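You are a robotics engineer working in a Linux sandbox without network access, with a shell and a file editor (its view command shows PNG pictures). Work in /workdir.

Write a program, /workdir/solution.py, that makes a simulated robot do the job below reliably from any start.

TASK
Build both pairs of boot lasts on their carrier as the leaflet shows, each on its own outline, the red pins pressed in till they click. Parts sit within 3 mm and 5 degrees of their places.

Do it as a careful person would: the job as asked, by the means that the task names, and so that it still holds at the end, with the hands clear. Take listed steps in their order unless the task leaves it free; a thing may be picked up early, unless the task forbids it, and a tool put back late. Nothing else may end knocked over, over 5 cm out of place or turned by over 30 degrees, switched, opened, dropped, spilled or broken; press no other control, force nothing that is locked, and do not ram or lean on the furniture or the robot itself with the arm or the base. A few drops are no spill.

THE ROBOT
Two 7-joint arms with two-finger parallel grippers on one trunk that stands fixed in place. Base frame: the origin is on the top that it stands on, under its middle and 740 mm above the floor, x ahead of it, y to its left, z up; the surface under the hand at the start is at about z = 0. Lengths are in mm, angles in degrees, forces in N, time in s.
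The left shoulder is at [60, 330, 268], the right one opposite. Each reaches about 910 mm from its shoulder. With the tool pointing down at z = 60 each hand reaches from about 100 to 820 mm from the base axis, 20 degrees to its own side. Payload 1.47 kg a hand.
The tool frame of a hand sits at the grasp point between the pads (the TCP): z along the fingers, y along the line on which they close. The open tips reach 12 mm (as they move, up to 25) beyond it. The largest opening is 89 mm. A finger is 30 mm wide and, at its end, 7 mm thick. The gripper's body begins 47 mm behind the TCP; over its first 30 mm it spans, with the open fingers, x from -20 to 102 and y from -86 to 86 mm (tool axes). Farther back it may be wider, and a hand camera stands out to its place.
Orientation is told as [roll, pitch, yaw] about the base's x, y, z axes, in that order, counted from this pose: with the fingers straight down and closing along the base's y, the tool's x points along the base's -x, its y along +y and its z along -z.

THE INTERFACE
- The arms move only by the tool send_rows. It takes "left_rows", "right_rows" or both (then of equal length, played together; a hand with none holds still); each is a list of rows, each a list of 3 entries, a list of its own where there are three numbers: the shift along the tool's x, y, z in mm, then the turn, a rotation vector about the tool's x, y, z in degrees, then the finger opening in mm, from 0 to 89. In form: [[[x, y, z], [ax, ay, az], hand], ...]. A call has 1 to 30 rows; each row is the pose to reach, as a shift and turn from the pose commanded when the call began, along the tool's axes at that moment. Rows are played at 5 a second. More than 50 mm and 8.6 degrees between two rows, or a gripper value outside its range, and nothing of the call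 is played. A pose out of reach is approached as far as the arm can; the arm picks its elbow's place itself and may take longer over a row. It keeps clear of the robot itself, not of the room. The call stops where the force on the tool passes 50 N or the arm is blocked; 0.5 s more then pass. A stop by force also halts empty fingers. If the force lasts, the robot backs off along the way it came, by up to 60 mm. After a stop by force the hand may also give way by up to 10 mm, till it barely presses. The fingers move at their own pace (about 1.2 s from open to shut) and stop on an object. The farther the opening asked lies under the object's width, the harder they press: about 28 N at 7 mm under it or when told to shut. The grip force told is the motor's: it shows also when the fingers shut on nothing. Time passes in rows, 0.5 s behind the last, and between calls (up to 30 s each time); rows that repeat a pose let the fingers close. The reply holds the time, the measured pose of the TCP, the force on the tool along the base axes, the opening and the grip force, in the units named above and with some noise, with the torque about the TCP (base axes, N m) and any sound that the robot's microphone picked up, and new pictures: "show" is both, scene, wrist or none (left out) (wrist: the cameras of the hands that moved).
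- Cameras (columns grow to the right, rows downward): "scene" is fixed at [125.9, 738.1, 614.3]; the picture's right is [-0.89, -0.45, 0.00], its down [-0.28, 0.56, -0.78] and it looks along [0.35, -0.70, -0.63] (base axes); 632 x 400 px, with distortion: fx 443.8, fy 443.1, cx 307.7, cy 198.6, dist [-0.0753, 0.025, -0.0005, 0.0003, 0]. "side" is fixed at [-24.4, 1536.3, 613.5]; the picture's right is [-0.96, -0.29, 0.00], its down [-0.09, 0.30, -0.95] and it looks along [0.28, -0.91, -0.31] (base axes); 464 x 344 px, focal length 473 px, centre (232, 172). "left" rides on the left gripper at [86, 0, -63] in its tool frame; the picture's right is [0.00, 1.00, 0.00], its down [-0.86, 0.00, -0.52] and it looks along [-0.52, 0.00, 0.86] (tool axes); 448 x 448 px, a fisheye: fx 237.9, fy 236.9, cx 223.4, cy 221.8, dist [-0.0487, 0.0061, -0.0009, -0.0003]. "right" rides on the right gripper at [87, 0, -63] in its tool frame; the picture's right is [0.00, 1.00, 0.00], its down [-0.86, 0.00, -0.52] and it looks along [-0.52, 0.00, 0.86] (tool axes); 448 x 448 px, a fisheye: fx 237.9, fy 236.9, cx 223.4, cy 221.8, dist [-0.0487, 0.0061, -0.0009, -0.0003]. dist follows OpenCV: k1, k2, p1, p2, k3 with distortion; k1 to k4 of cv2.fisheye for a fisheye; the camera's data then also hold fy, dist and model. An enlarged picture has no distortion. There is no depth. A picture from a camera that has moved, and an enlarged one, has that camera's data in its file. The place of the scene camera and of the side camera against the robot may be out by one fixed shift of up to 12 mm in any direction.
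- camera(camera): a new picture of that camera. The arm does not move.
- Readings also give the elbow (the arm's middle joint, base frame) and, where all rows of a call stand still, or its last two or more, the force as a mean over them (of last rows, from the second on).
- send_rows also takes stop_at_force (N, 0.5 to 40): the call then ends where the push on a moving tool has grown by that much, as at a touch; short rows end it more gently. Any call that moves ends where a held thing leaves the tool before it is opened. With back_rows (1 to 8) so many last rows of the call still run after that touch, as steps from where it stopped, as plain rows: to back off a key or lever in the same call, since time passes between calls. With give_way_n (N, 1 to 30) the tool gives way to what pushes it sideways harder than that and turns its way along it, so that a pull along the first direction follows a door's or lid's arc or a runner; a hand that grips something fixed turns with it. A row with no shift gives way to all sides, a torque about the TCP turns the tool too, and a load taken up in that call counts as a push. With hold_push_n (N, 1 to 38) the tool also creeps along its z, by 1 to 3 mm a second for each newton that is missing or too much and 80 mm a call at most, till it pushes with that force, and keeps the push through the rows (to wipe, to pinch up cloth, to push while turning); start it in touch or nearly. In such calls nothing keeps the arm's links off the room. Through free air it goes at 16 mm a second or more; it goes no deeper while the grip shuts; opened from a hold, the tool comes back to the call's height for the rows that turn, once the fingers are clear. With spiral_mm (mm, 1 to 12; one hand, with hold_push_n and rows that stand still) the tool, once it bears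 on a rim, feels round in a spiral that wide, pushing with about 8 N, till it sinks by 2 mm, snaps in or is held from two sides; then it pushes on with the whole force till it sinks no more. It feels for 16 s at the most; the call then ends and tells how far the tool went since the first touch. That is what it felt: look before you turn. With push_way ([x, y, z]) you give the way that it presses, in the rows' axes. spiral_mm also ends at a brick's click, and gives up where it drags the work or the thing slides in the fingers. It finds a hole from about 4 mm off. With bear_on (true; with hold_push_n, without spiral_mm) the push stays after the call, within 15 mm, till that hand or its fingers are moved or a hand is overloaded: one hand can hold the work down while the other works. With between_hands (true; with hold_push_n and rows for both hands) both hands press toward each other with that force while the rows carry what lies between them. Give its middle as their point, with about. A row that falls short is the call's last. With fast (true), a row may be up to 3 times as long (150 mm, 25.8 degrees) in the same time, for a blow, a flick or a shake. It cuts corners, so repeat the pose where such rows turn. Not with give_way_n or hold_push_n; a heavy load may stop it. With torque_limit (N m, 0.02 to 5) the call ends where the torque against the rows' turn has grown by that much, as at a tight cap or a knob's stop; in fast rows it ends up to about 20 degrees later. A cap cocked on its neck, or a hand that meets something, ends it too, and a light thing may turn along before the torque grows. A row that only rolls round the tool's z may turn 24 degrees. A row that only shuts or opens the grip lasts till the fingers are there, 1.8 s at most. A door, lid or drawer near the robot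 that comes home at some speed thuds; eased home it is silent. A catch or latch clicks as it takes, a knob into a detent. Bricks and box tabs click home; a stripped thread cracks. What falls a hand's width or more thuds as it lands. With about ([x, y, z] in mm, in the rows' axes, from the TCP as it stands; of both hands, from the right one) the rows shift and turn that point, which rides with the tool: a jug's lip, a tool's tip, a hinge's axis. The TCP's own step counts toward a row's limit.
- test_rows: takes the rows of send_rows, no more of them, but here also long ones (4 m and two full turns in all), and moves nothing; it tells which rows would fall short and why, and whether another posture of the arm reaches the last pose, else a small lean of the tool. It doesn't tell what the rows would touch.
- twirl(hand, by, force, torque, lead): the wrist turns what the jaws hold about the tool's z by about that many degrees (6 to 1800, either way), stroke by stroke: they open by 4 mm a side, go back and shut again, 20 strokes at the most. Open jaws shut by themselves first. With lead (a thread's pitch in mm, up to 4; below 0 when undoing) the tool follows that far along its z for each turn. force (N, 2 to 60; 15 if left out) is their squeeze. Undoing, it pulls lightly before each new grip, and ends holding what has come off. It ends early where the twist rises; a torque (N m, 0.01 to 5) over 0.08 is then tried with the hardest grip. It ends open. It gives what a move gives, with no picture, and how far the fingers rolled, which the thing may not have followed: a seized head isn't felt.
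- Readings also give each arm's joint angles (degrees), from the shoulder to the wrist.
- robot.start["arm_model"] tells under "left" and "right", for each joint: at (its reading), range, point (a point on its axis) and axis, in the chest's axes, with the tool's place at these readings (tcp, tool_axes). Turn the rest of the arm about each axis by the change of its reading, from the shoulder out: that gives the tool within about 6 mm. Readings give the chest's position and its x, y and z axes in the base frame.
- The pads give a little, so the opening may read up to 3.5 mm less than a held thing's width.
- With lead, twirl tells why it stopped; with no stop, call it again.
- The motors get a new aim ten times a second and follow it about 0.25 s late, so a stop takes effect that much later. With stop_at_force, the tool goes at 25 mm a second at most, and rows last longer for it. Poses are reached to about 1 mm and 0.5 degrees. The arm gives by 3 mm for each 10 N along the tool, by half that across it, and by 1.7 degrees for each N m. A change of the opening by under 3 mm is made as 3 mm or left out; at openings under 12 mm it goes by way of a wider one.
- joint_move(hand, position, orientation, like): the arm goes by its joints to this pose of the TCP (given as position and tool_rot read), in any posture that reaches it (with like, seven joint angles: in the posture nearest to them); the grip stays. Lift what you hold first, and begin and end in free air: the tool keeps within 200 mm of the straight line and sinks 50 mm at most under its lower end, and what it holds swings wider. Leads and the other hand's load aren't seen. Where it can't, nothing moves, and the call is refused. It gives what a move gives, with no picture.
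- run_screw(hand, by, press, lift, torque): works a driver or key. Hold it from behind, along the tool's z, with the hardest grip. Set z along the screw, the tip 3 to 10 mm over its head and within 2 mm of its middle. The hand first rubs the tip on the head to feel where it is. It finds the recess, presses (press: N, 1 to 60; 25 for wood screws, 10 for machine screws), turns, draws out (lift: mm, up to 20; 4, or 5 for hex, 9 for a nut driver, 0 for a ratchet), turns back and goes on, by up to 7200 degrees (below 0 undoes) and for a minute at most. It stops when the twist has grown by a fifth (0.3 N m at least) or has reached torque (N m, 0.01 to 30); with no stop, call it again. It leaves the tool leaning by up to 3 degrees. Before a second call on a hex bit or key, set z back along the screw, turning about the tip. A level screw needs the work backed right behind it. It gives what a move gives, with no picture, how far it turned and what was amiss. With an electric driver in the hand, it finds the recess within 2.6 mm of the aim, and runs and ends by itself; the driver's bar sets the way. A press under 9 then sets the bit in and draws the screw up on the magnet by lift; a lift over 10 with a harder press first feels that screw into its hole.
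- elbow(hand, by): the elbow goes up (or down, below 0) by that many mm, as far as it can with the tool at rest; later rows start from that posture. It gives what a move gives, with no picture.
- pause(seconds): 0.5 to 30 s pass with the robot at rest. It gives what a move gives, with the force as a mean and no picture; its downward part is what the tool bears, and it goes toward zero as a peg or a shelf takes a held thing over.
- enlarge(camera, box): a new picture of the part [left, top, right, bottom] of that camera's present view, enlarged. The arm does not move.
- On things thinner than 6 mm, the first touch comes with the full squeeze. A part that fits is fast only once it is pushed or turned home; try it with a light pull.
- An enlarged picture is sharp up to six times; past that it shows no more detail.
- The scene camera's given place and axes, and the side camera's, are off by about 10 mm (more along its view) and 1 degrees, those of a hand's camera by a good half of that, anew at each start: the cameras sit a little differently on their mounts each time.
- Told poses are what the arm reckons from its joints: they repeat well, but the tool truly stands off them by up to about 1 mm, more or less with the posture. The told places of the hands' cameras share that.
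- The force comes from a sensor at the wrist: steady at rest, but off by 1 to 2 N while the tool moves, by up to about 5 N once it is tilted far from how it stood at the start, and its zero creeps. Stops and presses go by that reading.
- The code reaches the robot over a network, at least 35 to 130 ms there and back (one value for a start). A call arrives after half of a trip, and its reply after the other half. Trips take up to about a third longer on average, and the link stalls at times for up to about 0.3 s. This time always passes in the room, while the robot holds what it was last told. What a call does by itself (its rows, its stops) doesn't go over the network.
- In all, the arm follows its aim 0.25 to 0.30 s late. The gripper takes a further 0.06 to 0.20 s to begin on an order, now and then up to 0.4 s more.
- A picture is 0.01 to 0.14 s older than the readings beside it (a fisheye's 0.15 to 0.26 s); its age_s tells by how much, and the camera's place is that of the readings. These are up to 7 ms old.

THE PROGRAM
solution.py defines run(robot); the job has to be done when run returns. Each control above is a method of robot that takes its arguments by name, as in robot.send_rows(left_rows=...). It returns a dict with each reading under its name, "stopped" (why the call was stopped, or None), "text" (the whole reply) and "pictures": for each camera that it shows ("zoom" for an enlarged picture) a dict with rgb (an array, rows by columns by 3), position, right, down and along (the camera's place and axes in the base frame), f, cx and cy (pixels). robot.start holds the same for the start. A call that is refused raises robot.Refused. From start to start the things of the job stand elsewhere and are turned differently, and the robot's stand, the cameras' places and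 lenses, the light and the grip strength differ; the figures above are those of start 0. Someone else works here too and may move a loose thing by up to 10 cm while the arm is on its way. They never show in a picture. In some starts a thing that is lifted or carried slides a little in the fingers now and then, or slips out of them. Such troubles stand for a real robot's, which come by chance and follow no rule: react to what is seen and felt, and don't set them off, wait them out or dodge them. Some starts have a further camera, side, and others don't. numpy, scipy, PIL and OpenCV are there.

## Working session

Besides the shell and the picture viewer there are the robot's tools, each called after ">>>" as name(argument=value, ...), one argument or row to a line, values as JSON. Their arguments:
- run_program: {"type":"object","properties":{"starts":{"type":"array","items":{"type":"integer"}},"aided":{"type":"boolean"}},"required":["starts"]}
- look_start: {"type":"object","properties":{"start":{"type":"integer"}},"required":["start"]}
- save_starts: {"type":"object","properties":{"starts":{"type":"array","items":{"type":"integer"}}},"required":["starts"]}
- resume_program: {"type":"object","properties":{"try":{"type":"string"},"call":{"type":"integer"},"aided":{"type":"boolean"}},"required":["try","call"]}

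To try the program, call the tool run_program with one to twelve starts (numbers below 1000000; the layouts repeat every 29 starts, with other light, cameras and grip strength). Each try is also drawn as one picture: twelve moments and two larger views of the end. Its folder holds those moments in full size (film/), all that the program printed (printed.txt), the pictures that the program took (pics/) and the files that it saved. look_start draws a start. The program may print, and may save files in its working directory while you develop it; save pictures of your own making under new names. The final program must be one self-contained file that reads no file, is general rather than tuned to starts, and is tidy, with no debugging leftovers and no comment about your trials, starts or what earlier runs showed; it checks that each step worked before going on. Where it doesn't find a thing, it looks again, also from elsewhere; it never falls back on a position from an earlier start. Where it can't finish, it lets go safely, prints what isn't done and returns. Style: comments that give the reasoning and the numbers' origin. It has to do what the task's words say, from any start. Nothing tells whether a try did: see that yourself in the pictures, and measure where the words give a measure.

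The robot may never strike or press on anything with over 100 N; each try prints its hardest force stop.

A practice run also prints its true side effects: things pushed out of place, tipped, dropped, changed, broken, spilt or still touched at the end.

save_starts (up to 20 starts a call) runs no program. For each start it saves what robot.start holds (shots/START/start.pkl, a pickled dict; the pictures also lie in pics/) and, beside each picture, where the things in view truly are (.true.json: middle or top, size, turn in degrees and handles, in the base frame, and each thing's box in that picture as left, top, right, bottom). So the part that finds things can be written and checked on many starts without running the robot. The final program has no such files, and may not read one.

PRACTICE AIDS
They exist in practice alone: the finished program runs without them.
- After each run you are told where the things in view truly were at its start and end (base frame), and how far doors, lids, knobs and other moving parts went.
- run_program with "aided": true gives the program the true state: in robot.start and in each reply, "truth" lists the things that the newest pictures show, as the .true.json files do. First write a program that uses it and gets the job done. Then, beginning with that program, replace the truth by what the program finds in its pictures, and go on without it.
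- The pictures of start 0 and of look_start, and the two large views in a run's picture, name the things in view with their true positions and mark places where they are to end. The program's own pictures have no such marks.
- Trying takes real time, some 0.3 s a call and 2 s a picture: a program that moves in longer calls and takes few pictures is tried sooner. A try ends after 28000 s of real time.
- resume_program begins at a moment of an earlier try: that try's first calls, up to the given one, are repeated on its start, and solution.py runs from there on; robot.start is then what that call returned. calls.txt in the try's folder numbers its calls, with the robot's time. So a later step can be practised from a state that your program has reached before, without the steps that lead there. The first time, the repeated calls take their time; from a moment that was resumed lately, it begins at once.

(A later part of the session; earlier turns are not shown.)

```bash
cd /workdir && cat src/c_arm.py src/d_plan.py
```

```text
# ---------------------------------------------------------------- arms

OPEN = 89
NEAREST, FARTHEST = 220, 700    # the upright tool's range from the shoulder, by the arm's links


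class Setback(Exception):
    """A step has not worked, but may do so after another look."""


class Slipped(Setback):
    """The part has left the fingers."""


class Link:
    """The robot, with its latest readings."""

    def __init__(self, robot):
        self.robot, self.readings, self.snaps = robot, dict(robot.start), 0

    def call(self, control, **arguments):
        try:
            reply = getattr(self.robot, control)(**arguments)
        except self.robot.Refused as refusal:
            raise Setback(f"the robot refused: {refusal}") from None
        self.readings.update(reply)
        self.snaps += any(sound in str(reply.get("heard")) for sound in ("snap", "click"))
        return reply


class Arm:
    def __init__(self, link, bench, side):
        self.link, self.bench, self.side = link, bench, side
        self.sign = 1 if side == "left" else -1
        self.shoulder = np.array([60, 330 * self.sign])
        self.opening = OPEN
        self.lens = link.call("camera", camera=side)["pictures"][side]
        axes = np.column_stack([self.lens[name] for name in ("right", "down", "along")])
        self.mount = inv(self.tool) @ pose(self.lens["position"], turn_of(axes))
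        # The gripper's grey body fills the foot of the picture and tells the colour cast.
        grey = np.median(self.lens["rgb"][-53:-13, 150:300], axis=(0, 1)) + 1
        self.balance = grey.min() / grey

    def read(self, name):
        return np.array(self.link.readings[f"{self.side}_{name}"], float)

    @property
    def tool(self):
        turn = Rotation.from_euler("xyz", self.read("tool_rot"), degrees=True)
        return pose(self.read("position"), turn.as_rotvec(degrees=True)) @ pose(turn=(0, 180, 0))

    @property
    def width(self):
        return float(self.read("grip_width"))

    def reach(self, point):
        return norm(point[:2] - self.shoulder)

    def bearing(self, point):
        x, y = point[:2] - self.shoulder
        return np.degrees(np.arctan2(y, x))

    def strain(self, tool):
        """The cost of a pose for this arm, by its wrist, which lies 247 behind the TCP."""
        wrist = moved(tool, (0, 0, -247))
        reach = self.reach(wrist)
        if reach > FARTHEST or self.reach(tool[:3, 3]) < 150:
            return np.inf
        return ((reach - 430) / 230) ** 4 + (self.bearing(wrist) / 100) ** 2

    def glance(self):
        picture = self.link.call("camera", camera=self.side)["pictures"][self.side]
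        return View(picture, self.tool, self.mount, self.width, self.balance)

    def zoom(self, points, margin):
        """An enlarged picture of these points, with a margin in mm."""
        local = moved(inv(self.tool @ self.mount), points)
        depth = np.maximum(local[:, 2:], 30)
        low, high = ((local[:, :2] - margin) / depth).min(0), ((local[:, :2] + margin) / depth).max(0)
        wanted = np.clip(np.r_[low, high], (-2, -2, -1.8, -1.8), (1.8, 1.8, 2, 2))
        lens = self.lens
        matrix = np.array([[lens["f"], 0, lens["cx"]], [0, lens["fy"], lens["cy"]], [0, 0, 1]])

        def misfit(box):    # the enlargement spans the box's four corners, undistorted
            corners = box[[0, 1, 2, 1, 0, 3, 2, 3]].reshape(4, 1, 2)
            flat = cv2.fisheye.undistortPoints(corners, matrix, np.array(lens["dist"]))[:, 0]
            return np.r_[flat.min(0), flat.max(0)] - wanted

        last = lens["rgb"].shape[0] - 1
        box = least_squares(misfit, last / 2 + 0.8 * lens["f"] * np.arctan(wanted)).x
        middle = np.clip((box[:2] + box[2:]) / 2, 20, last - 20)
        half = np.maximum((box[2:] - box[:2]) / 2, 20)
        box = np.clip(np.r_[middle - half, middle + half], 0, last).round().astype(int)
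        reply = self.link.call("enlarge", camera=self.side, box=box.tolist())
        return View(reply["pictures"]["zoom"], self.tool, self.mount, self.width, self.balance)

    def rows(self, frames):
        steps = [inv(self.tool) @ frame for frame in frames]
        return {f"{self.side}_rows": [
            [step[:3, 3].tolist(), turn_of(step).tolist(), float(self.opening)] for step in steps]}

    def play(self, frames, **options):
        """Goes through these tool poses. Returns whether it did so without a stop."""
        while frames:
            # A rotation vector flips at half a turn, so a call ends short of that.
            count = next((n for n, frame in enumerate(frames[:30])
                          if not close(self.tool, frame, np.inf, 170)), 30)
            stopped = self.link.call("send_rows", **self.rows(frames[:count]), **options)["stopped"]
            if stopped and "left the tool" in stopped:
                raise Slipped("the part slipped out of the fingers")
            if stopped or (frames[count:] and not close(self.tool, frames[count - 1], 8, 1.5)):
                return False
            frames = frames[count:]
        return True

    def way(self, start, end, step, spin=None):
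        """Rows from one pose to another, eased at both ends and bent round the arm's own foot."""
        if spin is None:
            spin = wrapped(heading(end) - heading(start))
        lean = turn_of(inv(start) @ pose(turn=(0, 0, -spin)) @ end)
        line = segment(start[:3, 3], end[:3, 3] + 1e-6, 100)
        out = line[:, :2] - self.shoulder
        reach = norm(out, axis=1)
        least = np.linspace(min(reach[0], NEAREST + 20), min(reach[-1], NEAREST + 20), 101)
        line[:, :2] = self.shoulder + unit(out) * np.maximum(reach, least)[:, None]
        line = evenly(line, 100)
        rows = max(100 * norm(line[1] - line[0]) / step, (abs(spin) + norm(lean)) / 7)
        count = int(np.ceil(rows)) + (2 if rows > 1 else 0)
        pace = np.minimum(np.minimum(np.arange(count), np.arange(count)[::-1]) + 1, 3)
        frames = []
        for share in np.cumsum(pace) / pace.sum():
            frame = pose(turn=(0, 0, spin * share)) @ start @ pose(turn=lean * share)
            frame[:3, 3] = [np.interp(100 * share, range(101), column) for column in line.T]
            frames.append(frame)
        return frames

    def move(self, target, step=30, **options):
        return self.play(self.way(self.tool, target, step) + [target], **options)

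    def travel(self, target, height):
        """Up to that height of the TCP, across and down, turning the way that the wrist can."""
        for attempt in range(3):
            start = self.tool
            spin = wrapped(heading(target) - heading(start))
            spin += self.sign * (wrapped(self.wrist_at(target)) - self.wrist_at(target))
            up, over = (at_height(frame, max(frame[2, 3], height)) for frame in (start, target))
            stops, frames = (start, up, self.gate(up), self.gate(over), over, target), []
            for leg, (here, there) in enumerate(zip(stops, stops[1:])):
                if leg == 2:
                    frames += map(self.bench.off_wall, self.way(here, there, 34, spin))
                elif not close(here, there, 0.01, 1):
                    frames += self.way(here, there, 30)
            self.play(frames + [target])
            if close(self.tool, target, 4, 2):
                return
            if self.link.readings["stopped"]:
                break
            if attempt == 1:
                self.straighten(at_height(target, max(target[2, 3], height + 60)))
        raise Setback(f"the {self.side} hand cannot get there")

    def gate(self, tool):
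        """The nearest pose toward the table's middle at which the hand can turn round.

        It sweeps 140 mm, and the robot keeps that well clear of its trunk and its other arm.
        """
        for place in segment(tool[:2, 3], (350, 0), 30):
            if norm(place) > 200 and norm(place - self.shoulder * (1, -1)) > 260:
                return pose(np.r_[place - tool[:2, 3], 0]) @ tool

    def reaches(self, frames):
        """Whether the arm could go straight on through these poses."""
        reply = self.link.call("test_rows", **self.rows(frames))
        return "fall short" not in reply["text"]

    def wrist_at(self, target):
        """What the last joint would come to, turning the short way; it ends at 175 degrees."""
        spin = wrapped(heading(target) - heading(self.tool))
        swing = wrapped(self.bearing(target[:3, 3]) - self.bearing(self.tool[:3, 3]))
        return self.read("joint angles")[6] + self.sign * (spin - swing)

    def straighten(self, target):
        """Goes there by the joints, with the elbow upright; the tool may sink by 50 on the way."""
        if self.tool[2, 3] < target[2, 3] - 5:
            self.move(at_height(self.tool, target[2, 3]))
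        joints = self.read("joint angles")
        joints[::2] = -self.sign * self.bearing(target[:3, 3]), 0, 0, wrapped(self.wrist_at(target))
        turn = Rotation.from_matrix((target @ pose(turn=(0, 180, 0)))[:3, :3])
        self.link.call("joint_move", hand=self.side, position=target[:3, 3].tolist(),
                       orientation=turn.as_euler("xyz", degrees=True).tolist(), like=joints.tolist())

    def set_fingers(self, opening):
        """Opens or shuts, and waits: the fingers start 0.2 to 0.6 s late and do 15 mm a row."""
        self.opening = min(opening, OPEN)
        self.play([self.tool] * 4)


def upright(point, bearing):
    """The tool pointing down, with its camera on the side that has this bearing."""
    return pose(point, (0, 0, bearing)) @ pose(turn=(180, 0, 0))


# ---------------------------------------------------------------- planning grips

# Where the pads may close on a part, best first: along which of its axes, and about which point.
PINCHES = {
    "heel piece": [("y", (-20, 0, 32)), ("x", (-28, 0, 32)), ("x", (-28, 0, 44)),
                   ("z", (-20, 0, 37))],
    "forepart": [("y", (34, 0, 24)), ("y", (48, 0, 16)), ("z", (24, 12, 15)), ("z", (24, -12, 15)),
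                 ("y", (48, 0, 8)), ("y", (22, 0, 8))],
    "instep block": [("y", (23, 0, 50)), ("y", (20, 0, 40)), ("y", (16, 0, 35)), ("x", (17, 0, 40)),
                     ("z", (6, 0, 51)), ("x", (17, 0, 43))],
    "pin": [("y", (0, 0, 39.5))]}
# Where that point may lie on the pads (tool x, z), best first. A pin's head is taken with a
# corner of the pads, which then clear the instep block or, for a fallen pin, the floor.
PAD_SPOTS = [(0, 6), (0, 13), (-7, 14), (7, 14)]
PIN_PAD_SPOTS = [(-8, 20.5), (8, 20.5), (-11, 21.5), (11, 21.5), (0, 20.5)]
# Slants (which way is up) from which a part that is let go on the table settles on its sole.
# Its weight then lies at least 10 degrees inside the edge on which it stands.
SLANTS = {
    "heel piece": [(0, 0.12, 0.99), (0, -0.12, 0.99), (-0.3, 0, 0.95), (0.25, 0, 0.97)],
    "forepart": [(0, 0.6, 0.8), (0, -0.6, 0.8), (0.7, 0, 0.7), (0.88, 0, 0.47), (-0.88, 0, 0.47)],
    "instep block": [(0, 0.42, 0.91), (0, -0.42, 0.91), (-0.7, 0, 0.7), (0.42, 0, 0.91)],
    "pin": []}
STEEPEST = 62       # beyond this lean the hand's body comes down to the table
SECOND_GRIP = 6     # the cost of setting a part down and taking it anew; a lean of 35 costs 1
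Grasp = namedtuple("Grasp", "hold width cost")      # hold: the part's pose in the tool frame


def grasps_on(shape):
    """Every way of closing the fingers on the part in which only the pads touch it."""
    closing = {"x": (0, 0, 90), "y": (0, 0, 0), "z": (90, 0, 0)}
    spots = PIN_PAD_SPOTS if shape.kind == "pin" else PAD_SPOTS
    grasps = []
    for rank, (axis, point) in enumerate(PINCHES[shape.kind]):
        for flip, roll, spot in np.ndindex(2, 48, len(spots)):
            tool = (pose(point, closing[axis]) @ pose(turn=(180 * flip, 0, 0))
                    @ pose(turn=(0, 7.5 * roll, 0)) @ pose((-spots[spot][0], 0, -spots[spot][1])))
            x, y, z = moved(inv(tool), shape.cloud).T
            between = y[(abs(x) < 15) & (z > -14) & (z < 23)]
            tool, width = tool @ pose((0, (between.min() + between.max()) / 2, 0)), np.ptp(between)
            if not hand_meets(tool, width + 5, shape.cloud, 1.5):
                # The camera sees more edges from the toe's side than from the round heel's.
                grasps.append(Grasp(inv(tool), width, 0.4 * rank + 0.3 * spot + (1 - tool[0, 0]) / 2))
    return grasps


def alike(shape, frame):
    """The poses that come to the same as this one: a pin may be turned about its axis."""
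    if shape.kind != "pin":
        return [frame]
    if tilt(frame) > 10:    # the pads are to close level
        frame = frame @ pose(turn=(0, 0, np.degrees(np.arctan2(frame[2, 1], frame[2, 0]))))
    return [frame @ pose(turn=(0, 0, turn)) for turn in range(0, 360, 30)]


def lowest(shape, frame):
    return (shape.corners @ frame[2, :3]).min() + frame[2, 3]


def above_floor(tool, width, floor):
    """Whether the pads clear the floor, and the rest of the hand also a tray's rim."""
    for opening in (width, min(width + 18, OPEN)):
        heights = moved(tool, hand_corners(opening))[:, 2] - floor
        if heights[:80].min() < 0.5 or heights[80:].min() < 14:
            return False
    return True


def lean_cost(tool):
    return (lean(tool) / 35) ** 2 if lean(tool) < STEEPEST else np.inf


def layings(shape, hold, width):
    """(Cost, tool pose) of the ways to set the held part down on the table, at the origin."""
    ways = []
    for up in RESTS[shape.kind] + SLANTS[shape.kind]:
        if shape.kind == "pin" and up[2] == 1 or hold[2, :3] @ up > -0.4:
            continue
        frame = righted(up) @ pose(-shape.centre)
        tool = raised(frame, -lowest(shape, frame)) @ inv(hold)
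        if up in SLANTS[shape.kind]:
            still_to_do = SECOND_GRIP + 3 * (1.1 - up[2])
        else:       # one more grip from upright, two from a side, three from upside down
            still_to_do = SECOND_GRIP * (1 if up[2] == 1 else 4 if up[2] > -0.5 else 7)
        if above_floor(tool, width, 2):
            ways.append((still_to_do + lean_cost(tool), tool))
    return sorted(ways, key=lambda way: way[0])


def cheapest(options, surcharge):
    """The best of the (cost, ...) options; the slow surcharge is reckoned only while it matters."""
    best = (np.inf,)
    for cost, *option in sorted(options, key=lambda option: option[0]):
        if cost >= best[0]:
            break
        cost += surcharge(*option)
        if cost < best[0]:
            best = (cost, *option)
    return best


class Bench:
    """What is known of the table: where the things are and where there is room."""
    CELL = 10
    GRID = np.moveaxis(np.mgrid[-200:1000:CELL, -1000:1000:CELL, 0:1], 0, -1)[:, :, 0].astype(float)

    def __init__(self):
        self.carrier = Thing(Carrier(), None)
        self.loose, self.holders, self.built = [], [], {}       # built: by (kind, seat)
        self.held = None
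        self.bare = np.zeros(self.GRID.shape[:2], bool)         # where green table was seen
        self.flat = self.bare.copy()                            # that, the trays and the carrier
        self.heights = np.zeros(self.bare.shape)
        self.wall = np.array([1, 0, 0, -np.inf])                # a plane: normal and offset
        self.letdowns = []                                      # tool poses that have not worked
        self.unreachable = []                                   # (arm, tool pose)

    def things(self, but=None):
        return [thing for thing in (self.carrier, *self.loose, *self.holders, *self.built.values(),
                                    self.held) if thing not in (None, but)]

    def map_table(self, view):
        """Notes where the table shows. The wall stands on its far edge."""
        seen = view.shows(self.GRID.reshape(-1, 3), []).reshape(self.bare.shape)
        self.bare |= binary_opening(seen & (sample(view.mask("green"), view.project(self.GRID)) > 0))
        table = self.GRID[self.bare]
        if len(table):
            normals = np.array([pose(turn=(0, 0, bearing))[:3, 0] for bearing in range(-30, 31)])
            normal = normals[((table - table.mean(0)) @ normals.T).max(0).argmin()]
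            self.wall = np.r_[normal, -(table @ normal).max()]

    def map_heights(self):
        """What is neither table, tray nor carrier may rise as steeply as the leaflet does."""
        self.flat |= self.bare | self.on_carrier(self.GRID, 20)
        for thing in self.loose:
            self.flat |= norm(self.GRID - thing.centre, axis=2) < 80
        self.heights = 1.4 * self.CELL * distance_transform_edt(~self.flat)

    def off_wall(self, tool):
        """The pose, drawn back as far as it takes for the hand to keep 30 mm from the wall."""
        normal = self.wall[:3]
        over = (moved(tool, hand_corners(OPEN)) @ normal).max() + self.wall[3] + 30
        return pose(-normal * max(over, 0)) @ tool

    def on_carrier(self, points, margin):
        local = moved(inv(self.carrier.frame), points)[..., :2]
        return (abs(local) < self.carrier.shape.border[2, :2] + margin).all(-1)

    def move_carrier(self, frame):
        shift = frame @ inv(self.carrier.frame)
        for thing in (self.carrier, *self.built.values()):
            thing.frame = shift @ thing.frame

    def free_spots(self, radius):
        """(Cost, point) of the places on the bare table with that much room."""
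        room = self.CELL * distance_transform_edt(self.bare & ~self.on_carrier(self.GRID, 5))
        for thing in self.loose + self.holders:
            room = np.minimum(room, norm((self.GRID - thing.centre)[..., :2], axis=2)
                              - thing.shape.radius)
        room, points = room[::3, ::3], self.GRID[::3, ::3]
        fits = room >= min(radius, room.max())
        return list(zip(np.maximum(90 - room[fits], 0) / 30, points[fits]))

    def hindrance(self, tool, openings, but, margin=1.2):
        """The cost of the hand's coming down to this pose: infinite if it meets a known thing."""
        if not close(tool, self.off_wall(tool), 1, 1):
            return np.inf
        points = np.vstack([thing.cloud for thing in self.things(but)])
        points = points[norm(points - tool[:3, 3], axis=1) < 260]
        if any(hand_meets(backed_off(tool, by), opening, points, margin)
               for by in (0, 12, 25, 45) for opening in openings):
            return np.inf
        corners = moved(tool, hand_corners(openings[-1]))
        cells = ((corners - self.GRID[0, 0])[:, :2] / self.CELL).round().astype(int)
        ground = self.heights[tuple(np.clip(cells, 0, np.array(self.bare.shape) - 1).T)]
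        return (max((np.minimum(ground, 260) - corners[:, 2]).max(), 0) / 10
                + 3 * sum(close(tool, other, 25, 25) for other in self.letdowns))


def backed_off(tool, by):
    """The pose that much higher, reached as nearly straight up as the pads' plane allows."""
    way = np.array([0, 0, 1]) - tool[2, 1] * tool[:3, 1]
    return pose(by * way / way[2]) @ tool
```

```bash
cd /workdir && sed -n 1,400p src/e_job.py
```

```text
# ---------------------------------------------------------------- the job

ORDER = ("heel piece", "forepart", "instep block", "pin")       # the leaflet's steps
# How far above home a part meets its peg, slot or hole.
ENTRY = {"heel piece": PEG_TOP, "forepart": 73.5, "instep block": 43.5, "pin": PIN_SHAFT}
CATCH = 7           # a pin rests this far above home, or up to 4 more, till it is pressed
DOVETAILED = ("forepart", "instep block")
# Their way in: heights over the entry, and offsets toward the toe. The flat face must pass the
# heel's top edge; below the tenon's 4 mm taper the part runs against the heel, because drawn
# 1 mm forward the 15 degree flanks lock themselves. Once down, it is eased forward again.
DOVETAIL_WAY = (-8, -4, -1.5), (-0.9, 0, 1.3)
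EASE_FORWARD = 1.4
FEELERS = ((0, 0), (1.2, 0), (-1.2, 0), (0, 1.3), (0, -1.3))    # offsets to try, ahead and aside
CLEAR_Z = 102       # a heel piece on the carrier stands 87 high
TOUCH = 6           # N; the force reading wanders by 1 to 2 while the tool moves
HARDEST = 40        # N; push fits take up to 35, and the robot stops at 50
TRIES = 12          # grips for one seat, counting those that only turn the part over


def log(*a): pass


class Job:
    def __init__(self, robot):
        self.link, self.bench = Link(robot), Bench()
        self.arms = [Arm(self.link, self.bench, side) for side in ("left", "right")]
        self.arm = None         # the one at work; the other is parked
        self.hold = None        # the held part's pose in the tool frame
        self.grip = 0           # the opening at which it was gripped
        self.parts, shapes = {}, {}
        for kind in ORDER:
            for seat, (colour, foot) in enumerate(Carrier.FEET):
                shape = Pin() if kind == "pin" else Piece(kind, colour, foot * (kind == "forepart"))
                self.parts[kind, seat] = shapes.setdefault(shape.name, shape)
        self.grasps = {shape: grasps_on(shape) for shape in shapes.values()}
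        self.trouble = "a part does not go home"
        self.last_seen = {}     # for each shape, where a part of it went missing

    def missing(self):
        return (Counter(self.parts.values())
                - Counter(thing.shape for thing in self.bench.things()))

    def lose(self, part):
        self.last_seen[part.shape] = part.centre * (1, 1, 0)
        if part in self.bench.loose:
            self.bench.loose.remove(part)
        if part is self.bench.held:
            self.bench.held = None

    # ------------------------------------------------------------ getting about

    def clear_height(self, tool):
        """The TCP's height at which the hand, so turned, and what it holds clear everything."""
        low = moved(tool, hand_corners(40))[:, 2].min()
        if self.bench.held:
            low = min(low, lowest(self.bench.held.shape, tool @ self.hold))
        return CLEAR_Z + tool[2, 3] - low

    def above(self, tool):
        return at_height(tool, self.clear_height(tool))

    def travel(self, target):
        arm = self.arm
        height = max(map(self.clear_height, [arm.tool] + arm.way(arm.tool, target, 100)))
        if abs(arm.read("joint angles")[2]) > (60 if self.bench.held else 30):
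            # Rows let the elbow wander, in time as far as a joint's end.
            high = at_height(target, max(target[2, 3], height + 55))
            arm.travel(high, height)
            arm.straighten(high)
        arm.travel(target, height)

    def park(self):
        """Out to the arm's own side, so far that its elbow does not lean into the other's way."""
        place = np.r_[self.arm.shoulder + (340, 300 * self.arm.sign), 300]
        self.travel(self.bench.off_wall(upright(place, 0)))

    def use(self, arm):
        if arm is not self.arm:
            self.arm = self.arms[arm is self.arms[0]]
            self.park()
            self.arm = arm

    def viewpoint(self, point, bearing, height):
        """The upright pose at that height whose camera aims at the point, as near as it reaches."""
        tool = upright((0, 0, height), bearing)
        camera = tool @ self.arm.mount
        hit = camera[:3, 3] + camera[:3, 2] * (point[2] - camera[2, 3]) / camera[2, 2]
        place = np.clip((point - hit)[:2], (170, -700), (560, 700))     # off trunk and leaflet
        out = place - self.arm.shoulder
        tool[:2, 3] = self.arm.shoulder + unit(out) * np.clip(norm(out), NEAREST, 740 - height / 2)
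        return self.bench.off_wall(tool)

    # ------------------------------------------------------------ looking

    def refit(self, view, thing, spread, search, least=GOOD_FIT):
        """Corrects the thing's pose by the picture; returns whether it was found there."""
        frame, share = fit(view, thing.shape, thing.frame, spread, search, self.bench.things(thing))
        if share > least and thing is self.bench.carrier:
            self.bench.move_carrier(frame)
        elif share > least:
            thing.frame = frame
        return share > least

    def spot_carrier(self):
        """Finds the empty carrier, from where the hand is or else from over the table."""
        carrier = self.bench.carrier
        for side in (None, 100, -100, 350):
            if side is not None:
                self.travel(self.viewpoint(np.array([330, side * self.arm.sign, 0]), 0, 290))
            view = self.arm.glance()
            rough = find_carrier(view, carrier.shape)
            if rough is not None:
                carrier.frame, share = fit(view, carrier.shape, rough, (15, 15, 15, 2, 2, 5), 20)
                if share > GOOD_FIT:
                    return
        raise Setback("the carrier is not to be seen")

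    def calibrate(self, arm):
        """Finds how the camera truly sits on the hand, from four views round the carrier."""
        carrier, sightings = self.bench.carrier, []
        self.use(arm)
        self.spot_carrier()
        centre = carrier.centre
        for turn, height, aside in ((-130, 210, 60), (-45, 140, -40), (45, 210, -40), (130, 140, 60)):
            self.travel(self.viewpoint(centre + (0, aside * arm.sign, 0),
                                       arm.bearing(centre) + arm.sign * turn, height))
            view = arm.zoom(centre[None], 0.75 * height)
            for shift in sorted(np.mgrid[-24:25:12, -24:25:12, 0:1].reshape(3, -1).T, key=norm):
                frame, share = fit(view, carrier.shape, pose(shift) @ carrier.frame,
                                   (15, 15, 15, 2, 2, 5), 16)
                if share > 0.8:
                    sightings.append((view.tool, inv(view.frame) @ frame))
                    break
        if len(sightings) == 4:
            mount, frame, misfit = calibrated(arm.mount, sightings, carrier.shape)
            log("cal", arm.side, inv(arm.mount) @ mount, frame, misfit)
            if misfit < 0.8:
                arm.mount, carrier.frame = mount, frame
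                return
        raise Setback("the views of the carrier do not agree")

    def follow_carrier(self, view):
        """Finds the carrier again in a wide picture, also if someone has moved it by 10 cm."""
        bench, carrier = self.bench, self.bench.carrier
        was, best, best_share = carrier.frame, carrier.frame, 0.7
        shifts = sorted(np.mgrid[-100:101:25, -100:101:25, -1:2].reshape(3, -1).T * (1, 1, 18),
                        key=norm)
        for x, y, turn in shifts:
            bench.move_carrier(pose((x, y, 0)) @ was @ pose(turn=(0, 0, turn)))
            others = bench.things(carrier)
            if len(visible_edges(view, carrier.shape, carrier.frame, others)[0]) < 50:
                if x == y == turn == 0:
                    break       # too little of it is in this picture to tell
                continue
            frame, share = fit(view, carrier.shape, carrier.frame, (20, 20, 0.5, 0.1, 0.1, 10),
                               20, others)
            if share > best_share:
                best, best_share = frame, share
            if share > 0.85:
                break
        bench.move_carrier(best)

    def survey(self, point, bearing):
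        """Looks down on the table round the point, and brings the list of parts up to date."""
        bench = self.bench
        self.use(min(self.arms, key=lambda arm: arm.reach(point) - 150 * (arm is self.arm)))
        arm, lookout = self.arm, self.viewpoint(point, bearing, 290)
        # A second view from 80 mm aside tells parts from their likenesses up on the leaflet.
        swing = -np.copysign(np.degrees(80 / arm.reach(lookout[:3, 3])), arm.bearing(lookout[:3, 3]))
        self.travel(turned_about(np.r_[arm.shoulder, 0], (0, 0, swing)) @ lookout)
        witness = arm.glance()
        arm.opening = OPEN
        self.travel(lookout)
        wide = arm.glance()
        self.follow_carrier(wide)
        for part in list(bench.loose):
            share = coloured(wide, part, bench.things(part))
            if share is not None and share < 0.85:
                self.lose(part)
        for colour in ("yellow", "blue", "red"):
            spots = [spot for spot in patches(wide, colour, bench.things())
                     if spot[0] > -30 and abs(spot[1] - point[1]) < 230 and norm(spot - point) < 400]
            spots.sort(key=lambda spot: norm(spot - point))
            views = {}
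            for askew, index in np.ndindex(2, min(len(spots), 6)):
                shapes = [shape for shape in self.missing() if shape.colour == colour
                          and (shape in self.last_seen or not askew)]
                if not shapes or askew and (index not in views or norm(spots[index] - point) > 160):
                    continue
                if not askew:
                    views[index] = arm.zoom(spots[index][None], 55 if colour == "red" else 80)
                part = recognise(views[index], spots[index], shapes, bench.things(), askew)
                log("spot", colour, askew, spots[index], part and (part.shape.name, coloured(witness, part, bench.things())), part and part.frame)
                if part and self.is_real(part, witness):
                    self.enlist(part, views.pop(index))
        bench.map_table(wide)
        bench.map_heights()

    def is_real(self, part, witness):
        """Whether the second view bears the part out, and no known thing is in its place."""
        share, core = coloured(witness, part, self.bench.things()), part.cloud[::5]
        return ((share is None or share > 0.7) and lowest(part.shape, part.frame) > -20
                and all(thing.shape.solid(moved(inv(thing.frame), core), -1).mean() < 0.4
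                        for thing in self.bench.loose + list(self.bench.built.values())
                        if thing.shape.colour == part.shape.colour))

    def enlist(self, part, view):
        bench = self.bench
        if part.shape.kind == "pin" and tilt(part.frame) < 12 and not bench.on_carrier(part.centre, 0):
            # Only a holder keeps a pin upright, which tells its height better than its size does.
            head = view.on_level(view.project(moved(part.frame, (0, 0, 40))), TRAY_Z + 40)
            part.frame = pose(head - (0, 0, 40))
            bench.holders = [holder for holder in bench.holders
                             if not close(holder.frame, part.frame, 20, 180)]
            bench.holders.append(Thing(Holder(), part.frame))
        bench.loose.append(part)

    def search(self, shape):
        """Looks for a missing part where it was last seen, then all over the table."""
        def at_hand():
            return any(part.shape is shape for part in self.bench.loose)

        if shape in self.last_seen:
            point = self.last_seen[shape]
            for bearing in (0, 100, -100):
                if shape in self.missing():
                    self.attempt(self.survey, point, bearing)
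            del self.last_seen[shape]
        for bearing, x in ((0, 300), (80, 350), (-80, 250)):
            for y in (-550, -300, 0, 300, 550):
                if not at_hand():
                    self.last_seen[shape] = np.array([x, y, 0])
                    self.attempt(self.survey, self.last_seen[shape], bearing)
        if not at_hand():
            raise Setback("it is nowhere to be seen")

    def look_at_held(self):
        """Measures how the part lies in the fingers; it may have slid or swung between them."""
        arm, part = self.arm, self.bench.held
        part.frame = arm.tool @ self.hold
        if arm.width < 3:
            raise Slipped("the part slipped out of the fingers")
        others = [thing for thing in self.bench.built.values()
                  if norm(thing.centre - part.centre) < thing.shape.radius + part.shape.radius]
        view = arm.zoom(part.cloud, 6)
        best, best_share = fit(view, part.shape, part.frame, (2, 2, 2, 4, 4, 4), 3, others)
        if best_share < 0.75:
            view = arm.zoom(part.cloud, 20)
            for x, z, swing in product((-8, 0, 8), range(-6, 19, 6), range(-45, 46, 15)):
                slip = pose((x, 0, z)) @ turned_about((0, 0, 15), (0, swing, 0))
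                frame, share = fit(view, part.shape, view.tool @ slip @ self.hold,
                                   (6, 6, 6, 10, 10, 10), 5, others)
                if share > best_share + 0.03:
                    best, best_share = fit(view, part.shape, frame, (2, 2, 2, 4, 4, 4), 2, others)
        if best_share < SHADED_FIT:
            raise Setback("the part is not to be made out in the hand")
        part.frame, self.hold = best, inv(view.tool) @ best
        log("hold", pose(turn=(180, 0, 0)) @ self.hold, arm.width, best_share)

    def guide(self, kind, seat):
        """The built part whose slot or hole takes this one."""
        return {"heel piece": None, "pin": ("instep block", seat)}.get(kind, ("heel piece", seat))

    def home(self, kind, seat):
        """The part's place: on its outline, but following the slot or hole that takes it."""
        bench = self.bench
        frame = bench.carrier.frame @ bench.carrier.shape.seats[seat]
        guide = bench.built.get(self.guide(kind, seat))
        if guide:
            mouth = (HOLE_X, 0, LEDGE_Z) if kind == "pin" else (-4, 0, 70)
            frame = pose(np.r_[moved(guide.frame, mouth)[:2], frame[2, 3] + mouth[2]],
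                         (0, 0, heading(guide.frame))) @ pose(np.negative(mouth))
        return frame @ pose((HOLE_X, 0, LEDGE_Z - PIN_SHAFT)) if kind == "pin" else frame

    def peephole(self, over, guide):
        """A pose near this one from which the camera sees the guide past the part in the hand."""
        def merit(tool):
            view = View(arm.lens, tool, arm.mount, arm.width)
            held = Thing(self.bench.held.shape, tool @ self.hold)
            twist = abs(wrapped(arm.wrist_at(tool)) - wrapped(arm.wrist_at(over)))
            return (min(view.shows(guide.cloud[::4], [held], 2).mean(), 0.9) - twist / 2000
                    - norm((tool - over)[:3, 3]) / 1000 - abs(arm.reach(tool[:3, 3]) - 400) / 2000
                    - self.bench.hindrance(tool, [self.grip], self.bench.held) / 10)

        arm = self.arm
        return max((pose(guide.frame[:3, :3] @ (back, aside, 0) * (1, 1, 0)) @ over
                    for back in (0, -30, -60) for aside in range(-100, 101, 25)), key=merit)

    def look_at_seat(self, kind, seat, tool):
        """Carries the part toward that pose of the tool, and measures the seat from there."""
        bench, guide = self.bench, self.bench.built.get(self.guide(kind, seat))
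        on_carrier = inv(bench.carrier.frame) @ tool
        for _ in range(3):
            over = self.above(bench.carrier.frame @ on_carrier)
            self.travel(self.peephole(over, guide) if guide else over)
            self.look_at_held()
            if guide:
                # It stands flat on the carrier, so only its place and turn are in doubt.
                found = self.refit(self.arm.zoom(guide.cloud, 8), guide, (3, 3, 0.5, 0.5, 0.5, 3), 4)
            else:
                outline = moved(bench.carrier.frame, bench.carrier.shape.outlines[seat][1])
                found = self.refit(self.arm.zoom(outline, 25), bench.carrier,
                                   (3, 3, 0.5, 0.1, 0.1, 2), 6)
            if found:
                return
            self.follow_carrier(self.arm.glance())
        if guide:
            self.lose(bench.built.pop(self.guide(kind, seat)))
        raise Setback("the seat is not as it was")

    # ------------------------------------------------------------ taking and laying down

    def fitting(self, arm, kind, seat, hold, width, margin):
        """(Cost, tool pose at home) of fitting the part as it is held."""
        def surcharge(tool):
            return self.bench.hindrance(tool, [width, width + 8], self.bench.held, margin)

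        tools = [frame @ inv(hold) for frame in alike(self.parts[kind, seat], self.home(kind, seat))]
        options = [(lean_cost(tool) + arm.strain(tool), tool) for tool in tools if lean(tool) < 46]
        if kind == "pin":   # a pin may be let go part way in, as it is pressed anyway
            options += [(cost + short / 3, raised(tool, short))
                        for cost, tool in options for short in (8, 16)]
        return (cheapest(options, surcharge) + (tools[0],))[:2]

    def choose_grasp(self, parts, task):
        """(Cost, arm, part, tool pose, grasp) of the best way to take one of these parts."""
        shape, bench, outlooks = parts[0].shape, self.bench, {}

        def surcharge(arm, part, tool, grasp):
            floor = max(lowest(shape, part.frame), 0) + 2 * (shape.kind != "pin")
            if (not above_floor(tool, grasp.width, min(floor, CARRIER_Z + 2))
                    or any(arm is other and close(tool, tried, 25, 12)
                           for other, tried in bench.unreachable)):
                return np.inf
            cost = self.approach(part, tool, grasp)[0]
            key = arm, id(grasp)
            if cost < np.inf and key not in outlooks:
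                ways = layings(shape, grasp.hold, grasp.width)
                if task:
                    bench.loose.remove(part)
                    ways.append(self.fitting(arm, *task, grasp.hold, grasp.width, 2))
                    bench.loose.append(part)
                outlooks[key] = min((way[0] for way in ways), default=np.inf)
            return cost + outlooks.get(key, 0)

        options = []
        for part in parts:
            # What has fallen on the carrier goes first, as it may be in the way.
            wait = 0 if bench.on_carrier(part.centre, 10) else 50
            for frame in alike(shape, part.frame):
                for grasp in self.grasps[shape]:
                    tool = frame @ inv(grasp.hold)
                    if lean(tool) < STEEPEST and abs(tool[2, 1]) < 0.7:
                        options += [(grasp.cost + lean_cost(tool) + 4 * tool[2, 1] ** 2
                                     + arm.strain(tool) + 0.1 * (arm is not self.arm) + wait,
                                     arm, part, tool, grasp) for arm in self.arms]
        return cheapest(options, surcharge)

    def approach(self, part, tool, grasp):
        """(Cost, opening) for coming down on the part: 9 mm to spare a side, or 4 if cramped."""
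        return cheapest([(0, min(grasp.width + 18, OPEN)), (1, grasp.width + 8)],
                        lambda opening: self.bench.hindrance(tool, [grasp.width, opening], part))

    def pick(self, parts, task):
        """Takes one of the parts, choosing anew if it has moved or the arm does not reach."""
        bench = self.bench
        for _ in range(12):
            cost, *choice = self.choose_grasp(parts, task)
            if not choice:
                break
            arm, part, tool, grasp = choice
            log("grasp", cost, arm.side, part.frame, "tool", tool, "hold", grasp.hold, grasp.width)
            part.frame = tool @ grasp.hold
            opening = self.approach(part, tool, grasp)[1]
            self.use(arm)
            arm.opening = min(opening + 20, OPEN)
            if not self.attempt(self.hover, tool):
                bench.unreachable.append((arm, tool))
                continue
            self.locate(part, 12, GOOD_FIT)
            if close(part.frame @ inv(grasp.hold), tool, 5, 6):
                arm.opening = opening
                bench.letdowns.append(tool)     # until it has worked
                self.close_on(part, grasp)
                bench.letdowns.pop()
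                return
        raise Setback("the fingers cannot get at the part")

    def hover(self, tool):
        """Goes to stand over that pose, if the arm can get down to it."""
        near = backed_off(tool, 45)
        over = raised(self.above(near), 8)
        self.travel(self.arm.gate(over))
        if not self.arm.reaches([over, near, tool]):
            raise Setback("the part is out of reach")
        if not close(self.arm.tool, over, 4, 2):
            self.arm.move(over)

    def locate(self, part, margin, least):
        """Measures a loose part's pose anew, from close by."""
```

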